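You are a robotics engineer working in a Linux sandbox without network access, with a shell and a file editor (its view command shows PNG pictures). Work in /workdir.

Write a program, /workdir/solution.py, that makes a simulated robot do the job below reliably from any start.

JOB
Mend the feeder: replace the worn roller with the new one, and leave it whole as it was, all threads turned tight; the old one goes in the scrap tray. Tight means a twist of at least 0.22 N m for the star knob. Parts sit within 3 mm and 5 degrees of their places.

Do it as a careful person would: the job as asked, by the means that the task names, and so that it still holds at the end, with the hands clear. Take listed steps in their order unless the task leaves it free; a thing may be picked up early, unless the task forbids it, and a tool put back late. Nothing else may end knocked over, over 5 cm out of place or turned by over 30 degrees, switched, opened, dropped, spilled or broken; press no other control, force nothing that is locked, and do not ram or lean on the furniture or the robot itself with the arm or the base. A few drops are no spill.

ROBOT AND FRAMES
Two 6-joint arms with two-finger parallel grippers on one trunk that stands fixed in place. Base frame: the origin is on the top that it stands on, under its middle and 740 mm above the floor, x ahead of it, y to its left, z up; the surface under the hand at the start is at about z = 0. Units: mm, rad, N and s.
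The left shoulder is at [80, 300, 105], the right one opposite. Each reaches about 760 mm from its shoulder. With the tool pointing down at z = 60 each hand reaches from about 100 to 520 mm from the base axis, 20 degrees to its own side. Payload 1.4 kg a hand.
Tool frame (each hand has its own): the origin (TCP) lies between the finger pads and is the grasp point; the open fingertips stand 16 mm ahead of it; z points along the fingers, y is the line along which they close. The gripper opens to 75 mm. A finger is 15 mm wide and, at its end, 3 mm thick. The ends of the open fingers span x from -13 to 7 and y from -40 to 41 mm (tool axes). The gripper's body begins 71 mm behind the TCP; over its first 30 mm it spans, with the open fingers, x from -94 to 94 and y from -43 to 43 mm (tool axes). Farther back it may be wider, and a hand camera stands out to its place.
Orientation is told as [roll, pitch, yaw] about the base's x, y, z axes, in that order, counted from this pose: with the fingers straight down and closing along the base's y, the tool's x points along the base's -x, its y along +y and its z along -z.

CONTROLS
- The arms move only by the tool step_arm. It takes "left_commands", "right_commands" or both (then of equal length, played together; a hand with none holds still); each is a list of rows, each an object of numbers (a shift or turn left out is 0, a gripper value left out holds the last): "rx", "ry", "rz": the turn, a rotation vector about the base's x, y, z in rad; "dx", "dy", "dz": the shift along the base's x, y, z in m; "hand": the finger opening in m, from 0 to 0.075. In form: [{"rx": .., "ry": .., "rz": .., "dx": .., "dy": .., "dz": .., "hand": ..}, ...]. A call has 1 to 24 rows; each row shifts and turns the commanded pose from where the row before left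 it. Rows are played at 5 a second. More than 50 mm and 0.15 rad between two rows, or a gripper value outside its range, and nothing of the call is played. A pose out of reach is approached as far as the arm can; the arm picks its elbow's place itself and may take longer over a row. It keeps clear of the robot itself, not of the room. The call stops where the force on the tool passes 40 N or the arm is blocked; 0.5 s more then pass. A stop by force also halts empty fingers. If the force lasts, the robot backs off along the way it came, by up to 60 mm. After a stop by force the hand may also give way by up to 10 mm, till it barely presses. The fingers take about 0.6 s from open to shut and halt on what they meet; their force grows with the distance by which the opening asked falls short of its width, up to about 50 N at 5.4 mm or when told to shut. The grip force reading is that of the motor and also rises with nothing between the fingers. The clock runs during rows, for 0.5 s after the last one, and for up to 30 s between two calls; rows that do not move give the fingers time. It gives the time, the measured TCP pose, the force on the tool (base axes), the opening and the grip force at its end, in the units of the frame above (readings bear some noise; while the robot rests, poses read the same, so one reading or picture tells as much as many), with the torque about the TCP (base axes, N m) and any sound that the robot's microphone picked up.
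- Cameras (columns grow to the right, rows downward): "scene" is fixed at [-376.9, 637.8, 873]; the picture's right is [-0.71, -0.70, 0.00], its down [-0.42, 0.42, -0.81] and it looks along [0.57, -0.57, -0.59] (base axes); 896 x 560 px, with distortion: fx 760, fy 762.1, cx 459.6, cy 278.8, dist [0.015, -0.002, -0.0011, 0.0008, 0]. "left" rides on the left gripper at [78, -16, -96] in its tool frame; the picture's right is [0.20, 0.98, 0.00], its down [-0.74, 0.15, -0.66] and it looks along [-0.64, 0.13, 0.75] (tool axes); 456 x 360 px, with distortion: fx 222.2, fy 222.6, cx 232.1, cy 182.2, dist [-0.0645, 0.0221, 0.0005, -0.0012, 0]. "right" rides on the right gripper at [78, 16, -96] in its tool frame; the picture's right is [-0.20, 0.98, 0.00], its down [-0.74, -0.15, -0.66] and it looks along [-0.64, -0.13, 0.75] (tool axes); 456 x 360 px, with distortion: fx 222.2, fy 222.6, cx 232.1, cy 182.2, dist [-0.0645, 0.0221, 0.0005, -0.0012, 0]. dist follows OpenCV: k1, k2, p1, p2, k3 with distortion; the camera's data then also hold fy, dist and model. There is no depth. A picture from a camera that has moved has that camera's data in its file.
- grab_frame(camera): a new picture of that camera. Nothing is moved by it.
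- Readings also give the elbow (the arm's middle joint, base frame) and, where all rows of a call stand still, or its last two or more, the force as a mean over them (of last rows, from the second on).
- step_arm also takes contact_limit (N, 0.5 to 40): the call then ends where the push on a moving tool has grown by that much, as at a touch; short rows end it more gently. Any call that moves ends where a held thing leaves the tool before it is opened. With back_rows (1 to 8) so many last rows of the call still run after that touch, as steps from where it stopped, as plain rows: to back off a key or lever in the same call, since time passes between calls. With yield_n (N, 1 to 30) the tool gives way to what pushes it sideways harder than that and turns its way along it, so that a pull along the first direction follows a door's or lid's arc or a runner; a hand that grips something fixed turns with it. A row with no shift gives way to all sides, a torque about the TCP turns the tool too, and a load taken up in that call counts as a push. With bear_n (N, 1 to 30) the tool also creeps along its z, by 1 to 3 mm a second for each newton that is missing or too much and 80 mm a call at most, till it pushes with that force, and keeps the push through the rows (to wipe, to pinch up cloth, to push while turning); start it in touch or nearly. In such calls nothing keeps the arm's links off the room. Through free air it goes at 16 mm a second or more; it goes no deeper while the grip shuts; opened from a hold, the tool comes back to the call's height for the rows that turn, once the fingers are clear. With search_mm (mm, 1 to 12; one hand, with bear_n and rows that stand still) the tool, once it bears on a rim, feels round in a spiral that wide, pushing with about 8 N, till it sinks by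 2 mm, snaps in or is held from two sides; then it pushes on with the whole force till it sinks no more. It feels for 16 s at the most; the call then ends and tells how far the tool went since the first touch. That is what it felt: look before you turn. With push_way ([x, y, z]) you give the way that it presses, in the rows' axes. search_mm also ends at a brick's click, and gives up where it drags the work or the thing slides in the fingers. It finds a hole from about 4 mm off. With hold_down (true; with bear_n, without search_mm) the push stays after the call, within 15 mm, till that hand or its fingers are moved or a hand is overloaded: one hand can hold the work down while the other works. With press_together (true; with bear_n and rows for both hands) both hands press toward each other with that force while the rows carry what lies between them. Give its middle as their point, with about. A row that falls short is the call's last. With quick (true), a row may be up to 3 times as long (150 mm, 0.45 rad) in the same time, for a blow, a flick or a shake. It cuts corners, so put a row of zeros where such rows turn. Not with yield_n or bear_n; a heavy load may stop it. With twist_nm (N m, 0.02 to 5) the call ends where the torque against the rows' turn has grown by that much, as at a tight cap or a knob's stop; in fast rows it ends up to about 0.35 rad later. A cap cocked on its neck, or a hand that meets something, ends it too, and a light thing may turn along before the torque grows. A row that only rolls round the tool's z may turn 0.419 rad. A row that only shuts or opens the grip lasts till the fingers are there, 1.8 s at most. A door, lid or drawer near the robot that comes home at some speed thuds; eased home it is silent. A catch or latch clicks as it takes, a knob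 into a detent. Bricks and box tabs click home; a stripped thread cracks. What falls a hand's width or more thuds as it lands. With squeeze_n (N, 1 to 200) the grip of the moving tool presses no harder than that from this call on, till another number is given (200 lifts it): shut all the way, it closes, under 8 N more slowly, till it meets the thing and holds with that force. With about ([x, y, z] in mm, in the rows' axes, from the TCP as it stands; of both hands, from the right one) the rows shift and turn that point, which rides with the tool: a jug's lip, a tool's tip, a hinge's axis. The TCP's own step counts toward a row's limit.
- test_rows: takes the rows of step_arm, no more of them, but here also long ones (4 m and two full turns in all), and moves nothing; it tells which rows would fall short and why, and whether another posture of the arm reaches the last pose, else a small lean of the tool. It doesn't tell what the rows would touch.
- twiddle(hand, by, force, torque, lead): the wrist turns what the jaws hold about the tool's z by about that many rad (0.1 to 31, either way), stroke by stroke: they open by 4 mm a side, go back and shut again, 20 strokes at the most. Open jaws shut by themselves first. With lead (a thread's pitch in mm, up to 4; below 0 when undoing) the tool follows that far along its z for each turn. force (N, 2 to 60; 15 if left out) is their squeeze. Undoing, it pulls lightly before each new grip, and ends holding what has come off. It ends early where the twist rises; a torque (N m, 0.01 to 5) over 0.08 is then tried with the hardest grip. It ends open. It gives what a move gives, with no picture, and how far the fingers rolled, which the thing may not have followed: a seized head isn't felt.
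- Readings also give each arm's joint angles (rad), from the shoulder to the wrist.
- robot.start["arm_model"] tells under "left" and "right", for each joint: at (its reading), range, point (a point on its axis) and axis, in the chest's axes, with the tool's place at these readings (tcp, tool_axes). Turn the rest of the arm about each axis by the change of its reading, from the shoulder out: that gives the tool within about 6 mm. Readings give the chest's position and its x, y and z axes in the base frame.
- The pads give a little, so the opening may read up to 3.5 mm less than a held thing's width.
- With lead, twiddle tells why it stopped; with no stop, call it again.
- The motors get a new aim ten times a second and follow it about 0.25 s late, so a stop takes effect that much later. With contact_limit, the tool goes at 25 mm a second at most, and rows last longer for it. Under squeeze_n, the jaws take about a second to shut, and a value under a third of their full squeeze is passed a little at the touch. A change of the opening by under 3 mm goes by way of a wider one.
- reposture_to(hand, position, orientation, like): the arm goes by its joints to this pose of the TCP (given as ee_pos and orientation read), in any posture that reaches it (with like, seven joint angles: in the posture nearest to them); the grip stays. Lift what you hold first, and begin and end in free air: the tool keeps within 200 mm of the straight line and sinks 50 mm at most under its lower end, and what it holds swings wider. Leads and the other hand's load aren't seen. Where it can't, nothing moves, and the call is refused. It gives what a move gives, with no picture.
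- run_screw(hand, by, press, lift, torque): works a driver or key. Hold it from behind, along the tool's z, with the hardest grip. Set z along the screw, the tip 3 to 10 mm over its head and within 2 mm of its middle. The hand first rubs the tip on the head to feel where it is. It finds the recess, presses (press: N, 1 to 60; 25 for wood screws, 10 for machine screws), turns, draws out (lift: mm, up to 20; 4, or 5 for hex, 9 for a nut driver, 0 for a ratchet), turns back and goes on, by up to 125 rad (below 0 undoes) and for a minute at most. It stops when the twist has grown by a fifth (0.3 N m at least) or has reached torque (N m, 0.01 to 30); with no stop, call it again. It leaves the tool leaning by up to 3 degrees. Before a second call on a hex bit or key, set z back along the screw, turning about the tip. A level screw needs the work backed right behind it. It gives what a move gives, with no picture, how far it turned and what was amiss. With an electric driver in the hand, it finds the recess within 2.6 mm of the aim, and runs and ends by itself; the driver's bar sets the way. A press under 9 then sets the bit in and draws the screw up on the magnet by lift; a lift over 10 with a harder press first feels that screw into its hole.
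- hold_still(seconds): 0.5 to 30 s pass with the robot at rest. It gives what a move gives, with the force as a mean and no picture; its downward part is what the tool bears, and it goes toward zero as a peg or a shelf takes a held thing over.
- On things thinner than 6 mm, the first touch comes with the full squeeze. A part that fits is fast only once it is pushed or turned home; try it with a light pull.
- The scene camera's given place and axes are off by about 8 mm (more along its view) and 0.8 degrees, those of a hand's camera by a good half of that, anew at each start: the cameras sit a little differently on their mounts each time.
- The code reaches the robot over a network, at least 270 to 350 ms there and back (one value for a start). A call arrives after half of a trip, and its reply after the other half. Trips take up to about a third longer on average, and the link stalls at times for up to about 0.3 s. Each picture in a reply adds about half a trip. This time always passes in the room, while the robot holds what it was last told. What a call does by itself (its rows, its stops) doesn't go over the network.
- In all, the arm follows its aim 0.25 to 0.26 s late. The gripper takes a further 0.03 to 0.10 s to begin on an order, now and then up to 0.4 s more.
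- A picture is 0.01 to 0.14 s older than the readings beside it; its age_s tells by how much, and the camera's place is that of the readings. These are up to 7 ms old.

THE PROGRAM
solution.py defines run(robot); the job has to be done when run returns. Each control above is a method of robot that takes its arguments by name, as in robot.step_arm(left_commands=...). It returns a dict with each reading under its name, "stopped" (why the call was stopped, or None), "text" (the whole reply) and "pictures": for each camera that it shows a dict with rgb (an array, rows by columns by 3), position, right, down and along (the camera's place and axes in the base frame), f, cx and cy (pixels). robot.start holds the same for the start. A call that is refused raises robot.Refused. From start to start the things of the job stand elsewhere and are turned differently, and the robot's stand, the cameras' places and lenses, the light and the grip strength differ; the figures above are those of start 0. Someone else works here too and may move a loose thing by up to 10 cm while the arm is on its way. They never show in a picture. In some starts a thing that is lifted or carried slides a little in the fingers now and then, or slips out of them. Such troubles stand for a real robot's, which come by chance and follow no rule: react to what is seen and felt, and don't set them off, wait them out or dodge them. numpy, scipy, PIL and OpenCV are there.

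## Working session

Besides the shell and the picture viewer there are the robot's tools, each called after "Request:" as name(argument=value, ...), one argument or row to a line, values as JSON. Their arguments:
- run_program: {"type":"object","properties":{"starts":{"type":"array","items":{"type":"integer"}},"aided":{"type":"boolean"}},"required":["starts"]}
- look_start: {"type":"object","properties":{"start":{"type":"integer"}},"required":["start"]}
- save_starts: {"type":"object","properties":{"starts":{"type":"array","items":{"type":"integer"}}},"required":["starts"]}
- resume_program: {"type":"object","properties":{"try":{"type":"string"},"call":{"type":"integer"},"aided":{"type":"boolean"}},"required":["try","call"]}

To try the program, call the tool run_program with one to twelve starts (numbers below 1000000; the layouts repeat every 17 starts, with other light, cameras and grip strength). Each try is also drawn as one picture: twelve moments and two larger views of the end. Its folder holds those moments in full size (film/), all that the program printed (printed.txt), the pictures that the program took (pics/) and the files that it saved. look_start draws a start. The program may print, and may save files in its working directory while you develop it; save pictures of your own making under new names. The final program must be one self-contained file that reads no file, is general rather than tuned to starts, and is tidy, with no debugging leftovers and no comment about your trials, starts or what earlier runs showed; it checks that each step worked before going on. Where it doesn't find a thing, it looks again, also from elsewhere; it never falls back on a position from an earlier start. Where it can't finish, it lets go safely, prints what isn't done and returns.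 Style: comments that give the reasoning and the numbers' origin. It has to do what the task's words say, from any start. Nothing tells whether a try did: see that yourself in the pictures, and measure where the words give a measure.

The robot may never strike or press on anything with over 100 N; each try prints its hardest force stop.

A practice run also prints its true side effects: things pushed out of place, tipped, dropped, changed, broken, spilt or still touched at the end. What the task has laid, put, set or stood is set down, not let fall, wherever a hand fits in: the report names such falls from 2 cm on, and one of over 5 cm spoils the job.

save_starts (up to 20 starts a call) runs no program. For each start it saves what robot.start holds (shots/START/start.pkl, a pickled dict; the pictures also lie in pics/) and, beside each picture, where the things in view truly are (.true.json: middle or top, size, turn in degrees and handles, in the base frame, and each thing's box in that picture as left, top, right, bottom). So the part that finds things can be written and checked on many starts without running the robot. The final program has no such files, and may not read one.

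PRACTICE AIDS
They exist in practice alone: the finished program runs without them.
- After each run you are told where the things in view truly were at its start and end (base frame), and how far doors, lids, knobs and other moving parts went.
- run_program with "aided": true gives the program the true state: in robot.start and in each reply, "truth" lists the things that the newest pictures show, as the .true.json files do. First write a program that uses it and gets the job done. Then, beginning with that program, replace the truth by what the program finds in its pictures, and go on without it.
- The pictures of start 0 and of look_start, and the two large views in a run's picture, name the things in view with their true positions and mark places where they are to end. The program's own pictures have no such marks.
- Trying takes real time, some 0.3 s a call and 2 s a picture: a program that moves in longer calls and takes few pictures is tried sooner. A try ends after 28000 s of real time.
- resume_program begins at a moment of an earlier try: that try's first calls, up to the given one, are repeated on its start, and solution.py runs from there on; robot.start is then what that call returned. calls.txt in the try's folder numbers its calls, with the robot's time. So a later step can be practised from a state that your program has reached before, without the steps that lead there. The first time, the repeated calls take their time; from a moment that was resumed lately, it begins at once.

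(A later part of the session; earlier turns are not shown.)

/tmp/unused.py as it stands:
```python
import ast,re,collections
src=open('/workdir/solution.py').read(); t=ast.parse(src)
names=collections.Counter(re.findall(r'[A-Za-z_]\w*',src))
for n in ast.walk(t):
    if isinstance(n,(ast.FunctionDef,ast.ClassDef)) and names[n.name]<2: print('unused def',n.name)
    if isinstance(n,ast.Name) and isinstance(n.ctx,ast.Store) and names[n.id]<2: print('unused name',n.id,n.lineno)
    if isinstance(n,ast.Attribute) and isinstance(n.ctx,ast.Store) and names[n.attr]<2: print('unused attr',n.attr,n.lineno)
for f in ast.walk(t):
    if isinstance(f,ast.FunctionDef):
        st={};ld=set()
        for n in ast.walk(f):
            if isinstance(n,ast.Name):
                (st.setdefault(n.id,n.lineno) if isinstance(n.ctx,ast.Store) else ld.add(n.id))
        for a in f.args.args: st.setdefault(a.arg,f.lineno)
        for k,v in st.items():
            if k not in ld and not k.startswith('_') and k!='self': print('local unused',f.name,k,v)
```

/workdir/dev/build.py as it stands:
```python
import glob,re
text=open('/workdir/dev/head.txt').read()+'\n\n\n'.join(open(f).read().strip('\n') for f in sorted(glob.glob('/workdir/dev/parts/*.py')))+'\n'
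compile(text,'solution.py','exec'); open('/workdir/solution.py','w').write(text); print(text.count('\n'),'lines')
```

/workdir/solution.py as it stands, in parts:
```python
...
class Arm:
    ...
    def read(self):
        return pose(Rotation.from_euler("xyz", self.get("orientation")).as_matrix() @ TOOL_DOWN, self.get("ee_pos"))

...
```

```bash
cd /workdir; cat dev/parts/85_knob.py dev/parts/90_job.py
```

```text
# ---------------------------------------------------------------- the star knobs

LOBE = np.pi / 3
# Openings (mm): clear of the lobes (38 across); 20 N on the flats between them (32.5 across); full force.
CLEAR, LIGHT, FIRM = 48, 30, 0
FAST, SLOW = np.radians(18), np.radians(7.5)      # a row's turn
TIGHT = 0.36      # N m over the wrist's own friction: the 0.22 that is asked for, and room for the reading's errors


class Winder:
    """Turns a knob on its stud with one hand, stroke by stroke. Yaws count from the arm's heading and
    stay within +-half; over 0 undoes. The hand follows the thread's pitch."""

    def __init__(self, arm, knob, lean, half):
        self.arm, self.knob, self.lean, self.half = arm, knob, lean, half
        self.heading, self.hold = arm.heading(knob.seat[:3, 3]), hold_on(KNOB, 0, lean)

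    def knob_at(self, yaw, z):
        return upright(np.r_[self.knob.seat[:2, 3], z], self.heading + yaw)

    def height(self):
        return self.knob.T[2, 3]

    def yaw(self):
        return wrap(yaw_of(self.arm.true()) - self.heading)

    def feasible(self):
        """The pads put up with 2 degrees of lean in a stroke; a knob that is put on does not."""
        return (self.arm.reaches(self.knob_at(0.45, STUD_TOP + 4) @ self.hold, 0.07) and
                all(self.arm.reaches(self.knob_at(yaw, THREAD_TOP) @ self.hold, spare=0.035)
                    for yaw in np.linspace(-self.half, self.half, 5)))

    def sweep(self, start, end, pace, width, pitch=0.0):
        count = int(np.ceil(abs(end - start) / pace - 0.05))
        poses = [self.knob_at(yaw, self.height() + pitch * (yaw - start) / (2 * np.pi))
                 for yaw in np.linspace(start, end, max(count, 1) + 1)[1:]]
        return [(self.arm.as_read(T @ self.hold), width) for T in poses]

    def turned(self, start):
        """Books the turn that the knob has made with the fingers."""
        end = self.yaw()
        self.knob.T = self.knob_at(end, self.height() + PITCH * (end - start) / (2 * np.pi))

    def stroke(self, way, width, pace, **stop):
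        """Opens, swings back to the farthest pair of flats, shuts and turns. False if it was stopped."""
        now, flats = self.yaw(), wrap(yaw_of(self.knob.T) - self.heading)
        start = flats - way * LOBE * np.floor((way * flats + self.half) / LOBE + 0.15)
        back = self.sweep(now, start, np.radians(22.5), CLEAR)
        # The arm trails its rows by 0.25 s: two rows at rest let it arrive, two more let the fingers shut.
        regrip = self.sweep(now, now, pace, CLEAR) + back + back[-1:] * 2 + [(back[-1][0], width)] * 2
        turn = self.sweep(start, way * self.half, pace, width, PITCH)
        if len(regrip + turn) > 24:
            self.arm.drive(regrip, quick=True)
            regrip = []
        done = self.arm.drive(regrip + turn, quick=True, **stop)
        if self.arm.width() < 26:
            raise Trouble(f"the fingers missed the {self.knob.name}")
        self.turned(start)
        return done

    def pulls_off(self):
        """A pull of 16 mm, about 13 N: on the thread the hand rises by 1 or 2 mm, else nearly all the way."""
        before = self.arm.true()
        self.arm.press(shifted(before, 16 * UP), 8)
        if self.arm.true()[2, 3] - before[2, 3] > 5:
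            return True
        self.arm.press(before, 16)
        return False

    def twist(self):
        return self.arm.get("ft_torque")[2]

    def wring(self, goal):
        """Goes on in steps of 5 degrees (about 0.1 N m each) till the twist reads the goal."""
        start = yaw = self.yaw()
        while self.twist() < goal and yaw > max(-self.half - 0.3, start - 0.9):
            yaw -= np.radians(5)
            self.arm.drive(self.sweep(yaw, yaw, SLOW, FIRM) * 3)
        self.turned(start)
        return self.twist() >= goal


class Fitter(Handler):
    """Takes the knobs off and puts them on."""

    def winder(self, knob):
        """The nearest arm that can turn the knob, with the longest stroke and the least lean."""
        for arm in sorted(self.arms, key=lambda arm: arm.distance(knob.seat[:3, 3])):
            for half, lean in product(np.radians([90, 60, 30]), (0, 0.09, 0.17, 0.26, 0.35)):
                winder = Winder(arm, knob, lean, half)
                if winder.feasible():
                    if arm.calibrated:
                        return winder
                    self.calibrate(arm)      # its reach is known only then
                    return self.winder(knob)
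        raise Trouble(f"no hand can turn the {knob.name}")

    def sight_knob(self, winder):
        """Finds how the lobes stand, and how high the knob is on its stud."""
        arm, knob = winder.arm, winder.knob
        view, others, best = self.look(arm), self.bench.things(knob) + arm.items(), (0.3, knob.T)
        for turn in (0, LOBE / 3, -LOBE / 3):
            trial = Item(knob.name, knob.solids, knob.T @ upright((0, 0, 0), turn))
            fit = refine(view, trial, others, (5, 4, 3, 2), shift=0.5, rise=1.0, turn=0.3)
            best = max(best, (fit.share, trial.T), key=lambda found: found[0])
        knob.T = winder.knob_at(yaw_of(best[1]) - winder.heading, knob.T[2, 3])
        return best[1][2, 3]

    def straddle(self, winder, way):
        """Brings the open fingers down beside the knob, at the start of a stroke."""
        goal = winder.knob_at(-way * (winder.half - 0.3), winder.height()) @ winder.hold
        self.travel(winder.arm, goal, CLEAR + 6)
        self.look(winder.arm)
        self.lower(winder.arm, goal)
        self.sight_knob(winder)
        self.steer(winder.arm, goal, 1.2)

    def wind(self, winder, way, width, pace, **stop):
        done = winder.stroke(way, width, pace, **stop)
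        if winder.arm.width() > 33.8:      # the pads lie on the lobes, so the knob's turn is not the hand's
            self.sight_knob(winder)
        return done

    def unscrew(self, knob):
        """Ends with the knob in the hand. From 0.6 turns before the thread's end each stroke ends in a pull."""
        winder = self.winder(knob)
        arm, per_stroke = winder.arm, PITCH * winder.half / np.pi
        self.straddle(winder, 1)
        self.wind(winder, 1, FIRM, 1.6 * SLOW)
        while winder.height() < THREAD_TOP + 4 * PITCH:
            near_end = winder.height() + per_stroke > THREAD_TOP - 1.0 * PITCH
            self.wind(winder, 1, FIRM if near_end else LIGHT, FAST)
            in_hand, width = inv(arm.true()) @ knob.T, arm.width()
            if near_end and winder.pulls_off():
                arm.hold(knob, pose(in_hand[:3, :3], inv(winder.hold)[:3, 3]), width)
                self.look(arm)
                return
        raise Trouble(f"the {knob.name} does not come off")

    def start_thread(self, winder):
        """Sets the held knob on the stud and turns it in under a light push, till a pull cannot lift it."""
        arm, knob = winder.arm, winder.knob
        _, T = self.carry(arm, [self.stud(winder)])
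        for attempt in range(3):
            self.line_up(arm, T)
            pushed = shifted(T, (THREAD_TOP - 5 - T[2, 3]) * UP)
            arm.press(pushed @ inv(arm.in_hand), 3)
            if attempt:
                self.feel_around(arm, pushed)
            start = winder.yaw()
            arm.drive([(arm.as_read(pushed @ upright((0, 0, 0), -turn) @ inv(arm.in_hand)), None)
                       for turn in np.arange(SLOW, start + winder.half + 0.01, SLOW)], twist_nm=0.25)
            self.check_grip(arm)
            if not winder.pulls_off():
                arm.held, knob.state = None, "seated"
                knob.T = winder.knob_at(yaw_of(knob.T) - winder.heading,
                                        THREAD_TOP - 0.4 + PITCH * (winder.yaw() - start) / (2 * np.pi))
                return
            self.travel(arm, T @ inv(arm.in_hand))
        raise Trouble(f"the {knob.name} does not take the thread")

    @staticmethod
    def stud(winder):
        return Target(winder.knob.seat[:3, 3], winder.heading + 0.45 + LOBE * np.arange(6), guided=STUD_TOP + 4)

    def screw_on(self, knob):
        winder = self.winder(knob)
        arm, per_stroke, friction = winder.arm, PITCH * winder.half / np.pi, [0.07]
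        if knob.state == "seated":
            self.straddle(winder, -1)
        else:
            self.fetch(knob, lambda arm: [self.stud(winder)], [arm], [winder.lean])
            self.start_thread(winder)
        while winder.height() > KNOB_SEAT - 3 * PITCH:
            # A fast stroke would overrun the stop on torque, so the last 0.3 turns and more are slow.
            if winder.height() - per_stroke > KNOB_SEAT + 0.3 * PITCH:
                free = self.wind(winder, -1, LIGHT, FAST, twist_nm=0.3)
            else:
                free = self.wind(winder, -1, FIRM, SLOW, twist_nm=0.2)
            if free and winder.twist() < np.median(friction) + 0.2:
                friction.append(winder.twist())
            elif winder.wring(np.median(friction) + TIGHT):
                arm.press(arm.true())
                arm.grip(CLEAR + 6)
                knob.T = shifted(knob.T, max(KNOB_SEAT - winder.height(), 0) * UP)
                if max(winder.height(), self.sight_knob(winder)) < KNOB_SEAT + 2:
                    return
                self.unscrew(knob)
                raise Trouble(f"the {knob.name} jammed before it met the bar")
        raise Trouble(f"the {knob.name} does not get tight")


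# ---------------------------------------------------------------- the job

class Job(Fitter):

    def __init__(self, robot):
        super().__init__(robot)
        self.new, self.tray = Part("new roller", ROLLER, stops=ROLLER_STOPS), Part("scrap tray", TRAY)
        self.worn = self.collar = None

    def survey(self):
        """Finds the feeder, its worn roller, the new one, the tray, and the bare bench between them."""
        bench = self.bench
        if bench.frame is None:
            self.find_feeder()
        arm = min(self.arms, key=lambda arm: arm.distance(bench.frame.T[:3, 3]))
        arm.doubt_feeder(bench.frame.T, 0.06)
        views = self.calibrate(arm)
        shaft = self.worn_shaft(views)
        # From afar the feeder's place can be 40 mm off; by now the arm has measured that error.
        motion = arm.shed_error()
        bench.set_feeder(motion @ bench.frame.T)
        self.collar, self.new.seat = bench.collars[shaft], bench.rollers[shaft].seat
        self.worn = bench.parts[shaft] = Part("worn roller", WORN, self.new.seat, ROLLER_STOPS)
        bench.parts += [self.new, self.tray]
        for view in views:
            view.T = motion @ view.T
            for item in view.robot:
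                item.T = motion @ item.T
        views += [self.scene(), self.trued(self.first_views["scene"])]
        for view in views:
            bench.note(view, close=False)
        for part in (self.new, self.tray):
            if part.state == "lost":
                self.search(part, views)

    def worn_shaft(self, views):
        """The sound rollers are blue; the worn one is not."""
        blue = [[] for _ in SHAFTS]
        for view in views:
            pixels, _ = cells(view, 2)
            _, seen, pairs = cast(view, self.bench.things() + view.robot, pixels)
            for values, roller in zip(blue, self.bench.rollers):
                on_roller = seen == pairs.index((roller, roller.solids[0]))
                values += list(suits(sample(view.colour, pixels[on_roller]), "blue"))
        shares = np.array([np.mean(values) if len(values) > 20 else np.nan for values in blue])
        if (shares < 0.3).sum() != 1:
            raise Trouble("the worn roller cannot be told from the others")
        return int(np.nanargmin(shares))

    def holder(self):
        return next((arm for arm in self.arms if arm.held), None)

    def take_off(self, part):
        """Off the feeder and onto a free place of the bench. What falls on the way is picked up again."""
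        for _ in range(8):
            if part.state == "lost":
                self.search(part)
            elif part.state == "held":
                self.park(self.holder())
            elif part.state == "seated" and part.kind is KNOB:
                self.unscrew(part)
            elif part.state == "seated" or part.fallen:
                self.fetch(part, lambda arm: self.parking(part, [arm]))
            else:
                return
        raise Trouble(f"the {part.name} does not stay where it is put")

    def in_tray(self, _arm=None):
        """Places on the tray's floor that leave room for the fingers, the middle first."""
        return [Target(apply(self.tray.T, [x, y, TRAY_FLOOR])) for x, y in [(0, 0), *product((18, -18), repeat=2)]]

    def scrapped(self):
        return (self.worn.state == self.tray.state == "loose"
                and np.abs(apply(inv(self.tray.T), self.worn.middle())[:2]).max() < 50)

    def scrap(self, part):
        """A roller that has dropped into the tray is taken up again and set down, if the fingers fit in."""
        if "lost" in (self.tray.state, part.state):      # what falls may shove the tray aside
            self.search(self.tray)
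        if part.state == "lost":
            self.search(part)
        if self.scrapped() and not (part.fallen and self.plan_awkward(part)):
            return
        arm = self.fetch(part, self.in_tray)
        for _ in range(4):
            _, T = self.carry(arm, self.in_tray())
            was = self.tray.T
            if self.track(arm, self.tray):
                self.put(arm, shifted(T, (self.tray.T - was)[:3, 3] * [1, 1, 0]))
                break
        if not self.scrapped():
            raise Trouble("the worn roller is not seen in the tray")

    def put_on(self, part):
        if part.state == "lost":
            self.search(part)
        if part.kind is KNOB:
            self.screw_on(part)
        elif not part.home():
            self.insert(self.fetch(part, lambda arm: [seat_of(part)]))

    def let_loose(self):
        """After a trouble: notes what has left the fingers, and opens those that are shut on something fixed."""
        for arm in self.arms:
            try:
                if arm.held:
                    self.check_grip(arm)
            except Trouble as trouble:
                print(trouble)
            if not arm.held and arm.width() < 70 and (arm.width() < 5 or arm.get("finger_force") > 5):
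                arm.press(arm.true())
                arm.grip(max(arm.width() + 18, CLEAR))

    def see_through(self, step, *parts):
        """Each step goes on from whatever state it finds, so after a trouble it is simply begun again."""
        for tries_left in range(5, -1, -1):
            try:
                if self.bench.once_bare.any():      # each step's pictures show more of the bench around the leaflet
                    self.bench.place_leaflet()
                return step(*parts)
            except (Trouble, ArithmeticError, ValueError, cv2.error) as trouble:      # a fit may lack data
                print(trouble)
                self.let_loose()
                if not tries_left:
                    raise Trouble(trouble) from None

    def withdraw(self):
        """Sets down what is still held and takes the hands away."""
        if self.holder():
            self.see_through(lambda: self.holder() and self.park(self.holder()))
        if self.working:
            self.see_through(self.rest, self.working)

    def steps(self):
        knobs, bar = self.bench.knobs[::-1], self.bench.bar
        steps = [(f"take off the {part.name}", self.take_off, part) for part in knobs + [bar, self.collar]]
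        steps.append(("put the worn roller in the scrap tray", self.scrap, self.worn))
        going_on = [self.new, self.collar, bar] + knobs[::-1]
        return steps + [(f"put on the {part.name}", self.put_on, part) for part in going_on]


def run(robot):
    job, left = Job(robot), [("mend the feeder", None, None)]
    try:
        job.see_through(job.survey)
        left = job.steps()
        while left:
            job.see_through(*left[0][1:])
            print("done:", left.pop(0)[0])
    except Trouble as trouble:
        print(f"giving up, as {trouble}; not done:", ", ".join(text for text, _, _ in left))
    try:
        job.withdraw()
    except Trouble as trouble:
        print("the hands are not clear:", trouble)
```

```bash
cd /workdir; kill -- -$(cat /tmp/bash_jobs.1000/460a55ee3855/pid); grep -n "drop" dev/mock.py | head -20
```

```text
46:        s.move_left=2*tr.count('m'); s.drop_at=int(os.environ.get('DROP',rng.integers(1,11))) if 'd' in tr else -1; s.lifts=0
166:    def release(s,o,drop=False):
173:            if drop:
190:            if s.lifts==s.drop_at and s.rng.random()<(.15 if o.on is None else .06): a.held=None; a.w=a.wc; s.drop_at=-1; s.release(o,True); print('   MOCK drop',o.name,o.T[:3,3],np.degrees(tilt_of(o.T))); return True
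```

```bash
cd /workdir; grep -h "slipped" runs/0[2-4]*/printed.txt | sort | uniq -c; ls runs | sed 's/_.*//' | sort | uniq -c | tail -25; cat dev/parts/30_model.py
```

```text
      1 128 #41 the left knob slipped out of the fingers
      1 128 #43 the left knob slipped out of the fingers
      1 130 #42 the left knob slipped out of the fingers
      1 134 #45 the left knob slipped out of the fingers
      1 137 #47 the left knob slipped out of the fingers
      1 241 #76 the right knob slipped out of the fingers
      1 255 #85 the bar slipped out of the fingers
      1 263 #90 the bar slipped out of the fingers
      1 264 #87 the bar slipped out of the fingers
      1 264 #89 the bar slipped out of the fingers
      1 267 #89 the bar slipped out of the fingers
      1 276 #92 the bar slipped out of the fingers
      1 286 #92 the right knob slipped out of the fingers
      1 295 #110 the collar slipped out of the fingers
      1 298 #105 the bar slipped out of the fingers
      1 302 #109 the bar slipped out of the fingers
      1 306 #113 the collar slipped out of the fingers
      1 313 #114 the bar slipped out of the fingers
      1 323 #114 the bar slipped out of the fingers
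      1 357 #141 the worn roller slipped out of the fingers
      1 358 #143 the new roller slipped out of the fingers
      1 360 #145 the worn roller slipped out of the fingers
      1 388 #167 the new roller slipped out of the fingers
      1 398 #169 the collar slipped out of the fingers
      1 418 #168 the worn roller slipped out of the fingers
      1 419 #177 the bar slipped out of the fingers
      1 426 #164 the collar slipped out of the fingers
      1 430 #162 the collar slipped out of the fingers
      1 440 #169 the worn roller slipped out of the fingers
      1 450 #182 the collar slipped out of the fingers
      1 453 #207 the collar slipped out of the fingers
      1 462 #185 the worn roller slipped out of the fingers
      1 462 #187 the collar slipped out of the fingers
      1 468 #211 the right knob slipped out of the fingers
      1 486 #221 the worn roller slipped out of the fingers
      1 496 #184 the collar slipped out of the fingers
      1 497 #230 the new roller slipped out of the fingers
      1 530 #225 the worn roller slipped out of the fingers
      1 531 #246 the right knob slipped out of the fingers
      1 534 #211 the collar slipped out of the fingers
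      1 535 #193 the worn roller slipped out of the fingers
      1 542 #210 the collar slipped out of the fingers
      1 550 #246 the bar slipped out of the fingers
      1 577 #240 the collar slipped out of the fingers
      1 585 #236 the new roller slipped out of the fingers
      1 604 #248 the worn roller slipped out of the fingers
      1 606 #279 the bar slipped out of the fingers
      1 628 #285 the bar slipped out of the fingers
      1 630 #276 the left knob slipped out of the fingers
      1 653 #301 the bar slipped out of the fingers
      1 681 #274 the collar slipped out of the fingers
      1 736 #327 the bar slipped out of the fingers
      1 806 #357 the left knob slipped out of the fingers
      1 838 #384 the left knob slipped out of the fingers
      1 the new roller slipped out of the fingers
      1 022
      1 023
      4 024
      4 025
      4 026
      1 027
      1 028
      1 029
      1 030
      4 031
      4 032
      2 033
      6 034
     12 035
      1 036
      1 037
      8 038
      1 039
      1 040
      1 041
      6 042
     12 043
     12 044
      1 045
      1 046

# ---------------------------------------------------------------- shapes

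class Solid:
    """A convex body of one material; the parts are unions of these."""

    def __init__(self, points, material):
        hull = ConvexHull(points)
        self.points = np.asarray(points, float)[hull.vertices]
        self.planes = hull.equations[np.unique(np.round(hull.equations, 3), axis=0, return_index=True)[1]]
        self.middle = (self.points.min(0) + self.points.max(0)) / 2
        self.radius = np.linalg.norm(self.points - self.middle, axis=1).max()
        self.material = material

    def hit(self, origin, rays):
        """How far each unit ray goes till it enters the body; inf if it misses."""
        result = np.full(len(rays), np.inf)
        to = self.middle - origin
        near = np.flatnonzero(to @ to - (rays @ to) ** 2 < self.radius ** 2)
        if len(near):
            rate = rays[near] @ self.planes[:, :3].T
            rate[np.abs(rate) < 1e-9] = 1e-9
            t = -(self.planes[:, :3] @ origin + self.planes[:, 3]) / rate
            enter = np.where(rate < 0, t, -np.inf).max(1)
            leave = np.where(rate > 0, t, np.inf).min(1)
            result[near] = np.where((enter <= leave) & (enter > 0), enter, np.inf)
        return result


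def turned(profile, material, at=(0, 0), sides=32, phase=0.0):
    """A body of revolution about an upright axis, from its (radius, height) pairs."""
    angles = phase + np.arange(sides) * 2 * np.pi / sides
    return Solid([[at[0] + r * np.cos(a), at[1] + r * np.sin(a), z] for r, z in profile for a in angles], material)


def rod(radius, low, high, material, at=(0, 0), bevel=0.0, sides=32):
    profile = [(radius, low + bevel), (radius, high - bevel)]
    if bevel:
        profile += [(radius - bevel, low), (radius - bevel, high)]
    return turned(profile, material, at, sides)


def block(low, high, material, bevel=0.0):
    low, high = np.array(low, float), np.array(high, float)
    points = []
    for corner in np.ndindex(2, 2, 2):
        inward = bevel * (1 - 2 * np.array(corner))
        for axis in range(3):
            points.append(np.where(corner, high, low) + inward * (np.arange(3) != axis))
    return Solid(points, material)


def corners(solids):
    return np.vstack([solid.points for solid in solids])


def skin(solids, step=9.0):
    """Points all over the solids: their corners and, on those with few corners, lines between them."""
    lines = [np.linspace(a, b, int(np.linalg.norm(b - a) / step) + 2) for solid in solids if len(solid.points) <= 8
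             for a, b in combinations(solid.points, 2)]
    return np.unique(np.round(np.vstack(lines + [corners(solids)]) * 2) / 2, axis=0)


class Item:
    """A thing's solids and its pose."""

    def __init__(self, name, solids, T):
        self.name, self.solids, self.T = name, solids, T


class Kind:
    """A sort of part. It is gripped along its y, grip_height over its underside, and looks the same
    after a turn by period. rests are the tilts (rad, about its x) at which it can lie on a level."""

    def __init__(self, solids, period, rests=(0.0,), grip_height=None):
        self.solids, self.period, self.grip_height = solids, period, grip_height
        self.material, self.skin = solids[0].material, skin(solids)
        self.size = np.ptp(self.skin, axis=0)
        self.middle = np.array([0, 0, self.size[2] / 2])
        self.tilts, self.rests = rests, [self.grounded(pose(rot([tilt, 0, 0]))) for tilt in rests]

    def footing(self, T):
        """The point under its middle that is as high as its lowest point."""
        return np.r_[apply(T, self.middle)[:2], apply(T, self.skin)[:, 2].min()]

    def grounded(self, T):
        return shifted(T, -self.footing(T))

    def lying(self, rest, step):
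        """Its poses in one of its rests around the origin, turned in steps of about this size."""
        period = self.period if abs(rest[2, 2]) > 0.99 else 2 * np.pi
        for yaw in np.linspace(-period / 2, period / 2, max(int(period / step), 1), endpoint=False):
            yield upright((0, 0, 0), yaw if period > step else 0.0) @ rest


# The feeder's own frame: origin on the bench under the middle shaft, y along the bar, the label
# toward -x. All sizes (mm) are measured on the parts from close pictures.
SHAFTS, STUDS = (-60.0, 0.0, 60.0), (-115.0, 115.0)
ROLLER_SEAT, COLLAR_SEAT, BAR_SEAT, KNOB_SEAT = 22.0, 64.0, 83.0, 97.0
PLATE_TOP, SHAFT_TOP, STUD_TOP = 16.3, 95.0, 107.5
PITCH, THREAD_TOP = 1.25, 105.0      # M8; a knob takes the thread with its underside at this height
ROLLER_STOPS = (ROLLER_SEAT, SHAFT_TOP)

FRAME = [block([-49.8, -144.4, 0], [49.8, 144.4, PLATE_TOP], "green", 2.7),
         block([-47.2, -50, 16], [-32.9, 50, 16.5], "white")]
FRAME += [turned([(6.2, 16), (6.2, 20.7)], "black", (x, y), 6) for x in (-35.9, 35.9) for y in (-134, 134)]
FRAME += [rod(9.8, 16, BAR_SEAT, "steel", (0, y)) for y in STUDS]
FRAME += [rod(4, BAR_SEAT, STUD_TOP, "steel", (0, y), 0.7, 16) for y in STUDS]
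FRAME += [rod(5, 16, SHAFT_TOP, "steel", (0, y), 1.3, 16) for y in SHAFTS]

# The loose parts have their origin in the middle of their underside. A grip height leaves the finger
# tips, 6 mm below it, clear of what the part stands on. A knob on its side may lean on its hub, at 64 degrees.
HUB = [rod(13, 0.0, 0.3, "white"), rod(13, 41.9, 42.2, "white"), rod(6, -0.1, 0.3, "black"), rod(6, 42, 42.3, "black")]
HOLES = [rod(5.5 if x in SHAFTS else 4.8, -0.05, 14.05, "black", (x, 0), sides=20) for x in SHAFTS + STUDS]
LOBES = [rod(6.5, 13, 26, "black", (12.5 * np.cos(a), 12.5 * np.sin(a)), 1.5, 16) for a in np.arange(6) * np.pi / 3]
ROUND = 1e-3
ROLLER = Kind([rod(23.9, 0.1, 42.1, "blue", bevel=1.75)] + HUB, ROUND, (0, np.pi / 2), 27)
WORN = Kind([turned([(r, 21.1 + end * z) for r, z in ((21.8, 0), (23.9, 14), (23.9, 19.2), (22.2, 21))], "worn")
             for end in (1, -1)] + HUB, ROUND, (0, np.pi / 2), 27)
COLLAR = Kind([rod(12, 0, 18, "brass")], ROUND, (0, np.pi / 2), 10)
BAR = Kind([block([-135, -16, 0], [135, 16, 14], "alu")] + HOLES, np.pi, (0,), 9)
KNOB = Kind([rod(10, 0, 13, "black"), rod(15, 13, 26, "black", bevel=1.5, sides=18)] + LOBES,
            np.pi / 3, (0, np.pi, np.radians(64), np.pi / 2), 14)
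TRAY_FLOOR = 4.0
TRAY_WALL = np.array([[x * (half - short), half - inward, z] for half, z in ((61, 0), (64, 35))
                      for short, inward in ((6, 0), (3, 3)) for x in (-1, 1)])
TRAY = Kind([block([-58, -58, 0], [58, 58, TRAY_FLOOR], "red")]
            + [Solid(TRAY_WALL @ rot(k * np.pi / 2 * UP), "red") for k in range(4)], np.pi / 2)

# The leaflet on its stand leans back: 420 wide, and from its front edge on 265 high within 135.
LEAFLET_WIDTH, LEAFLET_DEPTH, LEAFLET_SLOPE = 420.0, 135.0, 2.0

# Where each part sits in the feeder's frame, and the whole feeder as one body to search for.
ROLLER_SEATS = [upright([0, y, ROLLER_SEAT]) for y in SHAFTS]
COLLAR_SEATS = [upright([0, y, COLLAR_SEAT]) for y in SHAFTS]
BAR_SEATS = [upright([0, 0, BAR_SEAT], np.pi / 2)]
KNOB_SEATS = [upright([0, y, KNOB_SEAT], np.pi / 2) for y in STUDS]
FEEDER = Kind(FRAME + [Solid(apply(seat, solid.points), solid.material) for kind, seats in (
    (ROLLER, ROLLER_SEATS), (COLLAR, COLLAR_SEATS), (BAR, BAR_SEATS), (KNOB, KNOB_SEATS))
    for seat in seats for solid in kind.solids[:2]], np.pi)

# The left hand's fingers as its camera sees them, measured at several openings: from the root along
# the outer edge to the tip and back along the inner edge, y counted from the pad's face. The right
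# hand is its mirror image.
FINGER_LINES = {
    -1: np.array([[7.2, -24.6, -56.9], [6.9, -6.4, -12.7], [6.3, -1.9, 15.0], [5.0, 0.7, 15.5],
                  [-8.7, 0.8, 12.3], [-59.1, -2.3, -41.6]]),
    1: np.array([[7.5, 22.4, -52.7], [7.1, 6.2, -12.4], [6.7, 1.7, 14.4], [4.3, 0.1, 16.5],
                 [-6.8, -0.4, 15.2], [-59.2, 3.0, -41.5]]),
}
# One finger and the gripper's body, a little too large, for what they hide.
FINGER = {side: [Solid(np.array([[8, -1, 17], [8, 4, 17], [-10, -1, 17], [-10, 4, 17], [8, -1, -13], [8, 8, -13],
                                 [-37, 0, -13]]) * [1, side, 1], "black"),
                 Solid(np.array([[8, -1, -13], [8, 8, -13], [-37, 0, -13], [8, 27, -57], [8, 27, -75], [8, 0, -75],
                                 [-78, 1, -57], [-78, 27, -57]]) * [1, side, 1], "black")] for side in (-1, 1)}
PALM = [block([-90, -66, -95], [14, 66, -65], "black")]


# An arm's foot plate, the post between the arms, and the corners of a ball as thick as their joints.
FOOT_PLATE = [block([-30, -102, 0], [46, 102, 1], "black")]
POST = Item("robot", [rod(45, 0, 100, "black", sides=12)], np.eye(4))
BALL = 45 * unit(np.vstack([np.eye(3), -np.eye(3), np.array(list(np.ndindex(2, 2, 2))) - 0.5]))
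RIDING = ("robot", "held")      # the names of the items that move with a hand's camera


def gripper_items(T, width):
    return [Item("robot", PALM, T)] + [Item("robot", FINGER[s], T @ pose(None, [0, s * width / 2, 0])) for s in (-1, 1)]


GRIP_POINT = np.array([0.0, 0.0, 10.0])      # in the tool frame, 6 mm short of the finger tips
FINGER_SKIN = {side: skin(FINGER[side]) for side in (-1, 1)}
# The body as the robot's data give it, up to where only the camera's stalk goes on, and the fingers'
# rail, which hangs 22 mm lower on the far side.
BODY_SKIN = np.hstack([np.mgrid[-94:16:12j, -45:45:10j, -101:-71:2j].reshape(3, -1),
                       np.mgrid[-96:-68:5j, -46:46:13j, -49:-49:1j].reshape(3, -1)]).T
```

```bash
cd /workdir; python3 dev/build.py; python3 /tmp/unused.py; python3 -c "import ast;ast.parse(open('solution.py').read())"; cp solution.py dev/solution_047.py; rm -rf dev/parts_047; cp -r dev/parts dev/parts_047
```

```text
2483 lines
```

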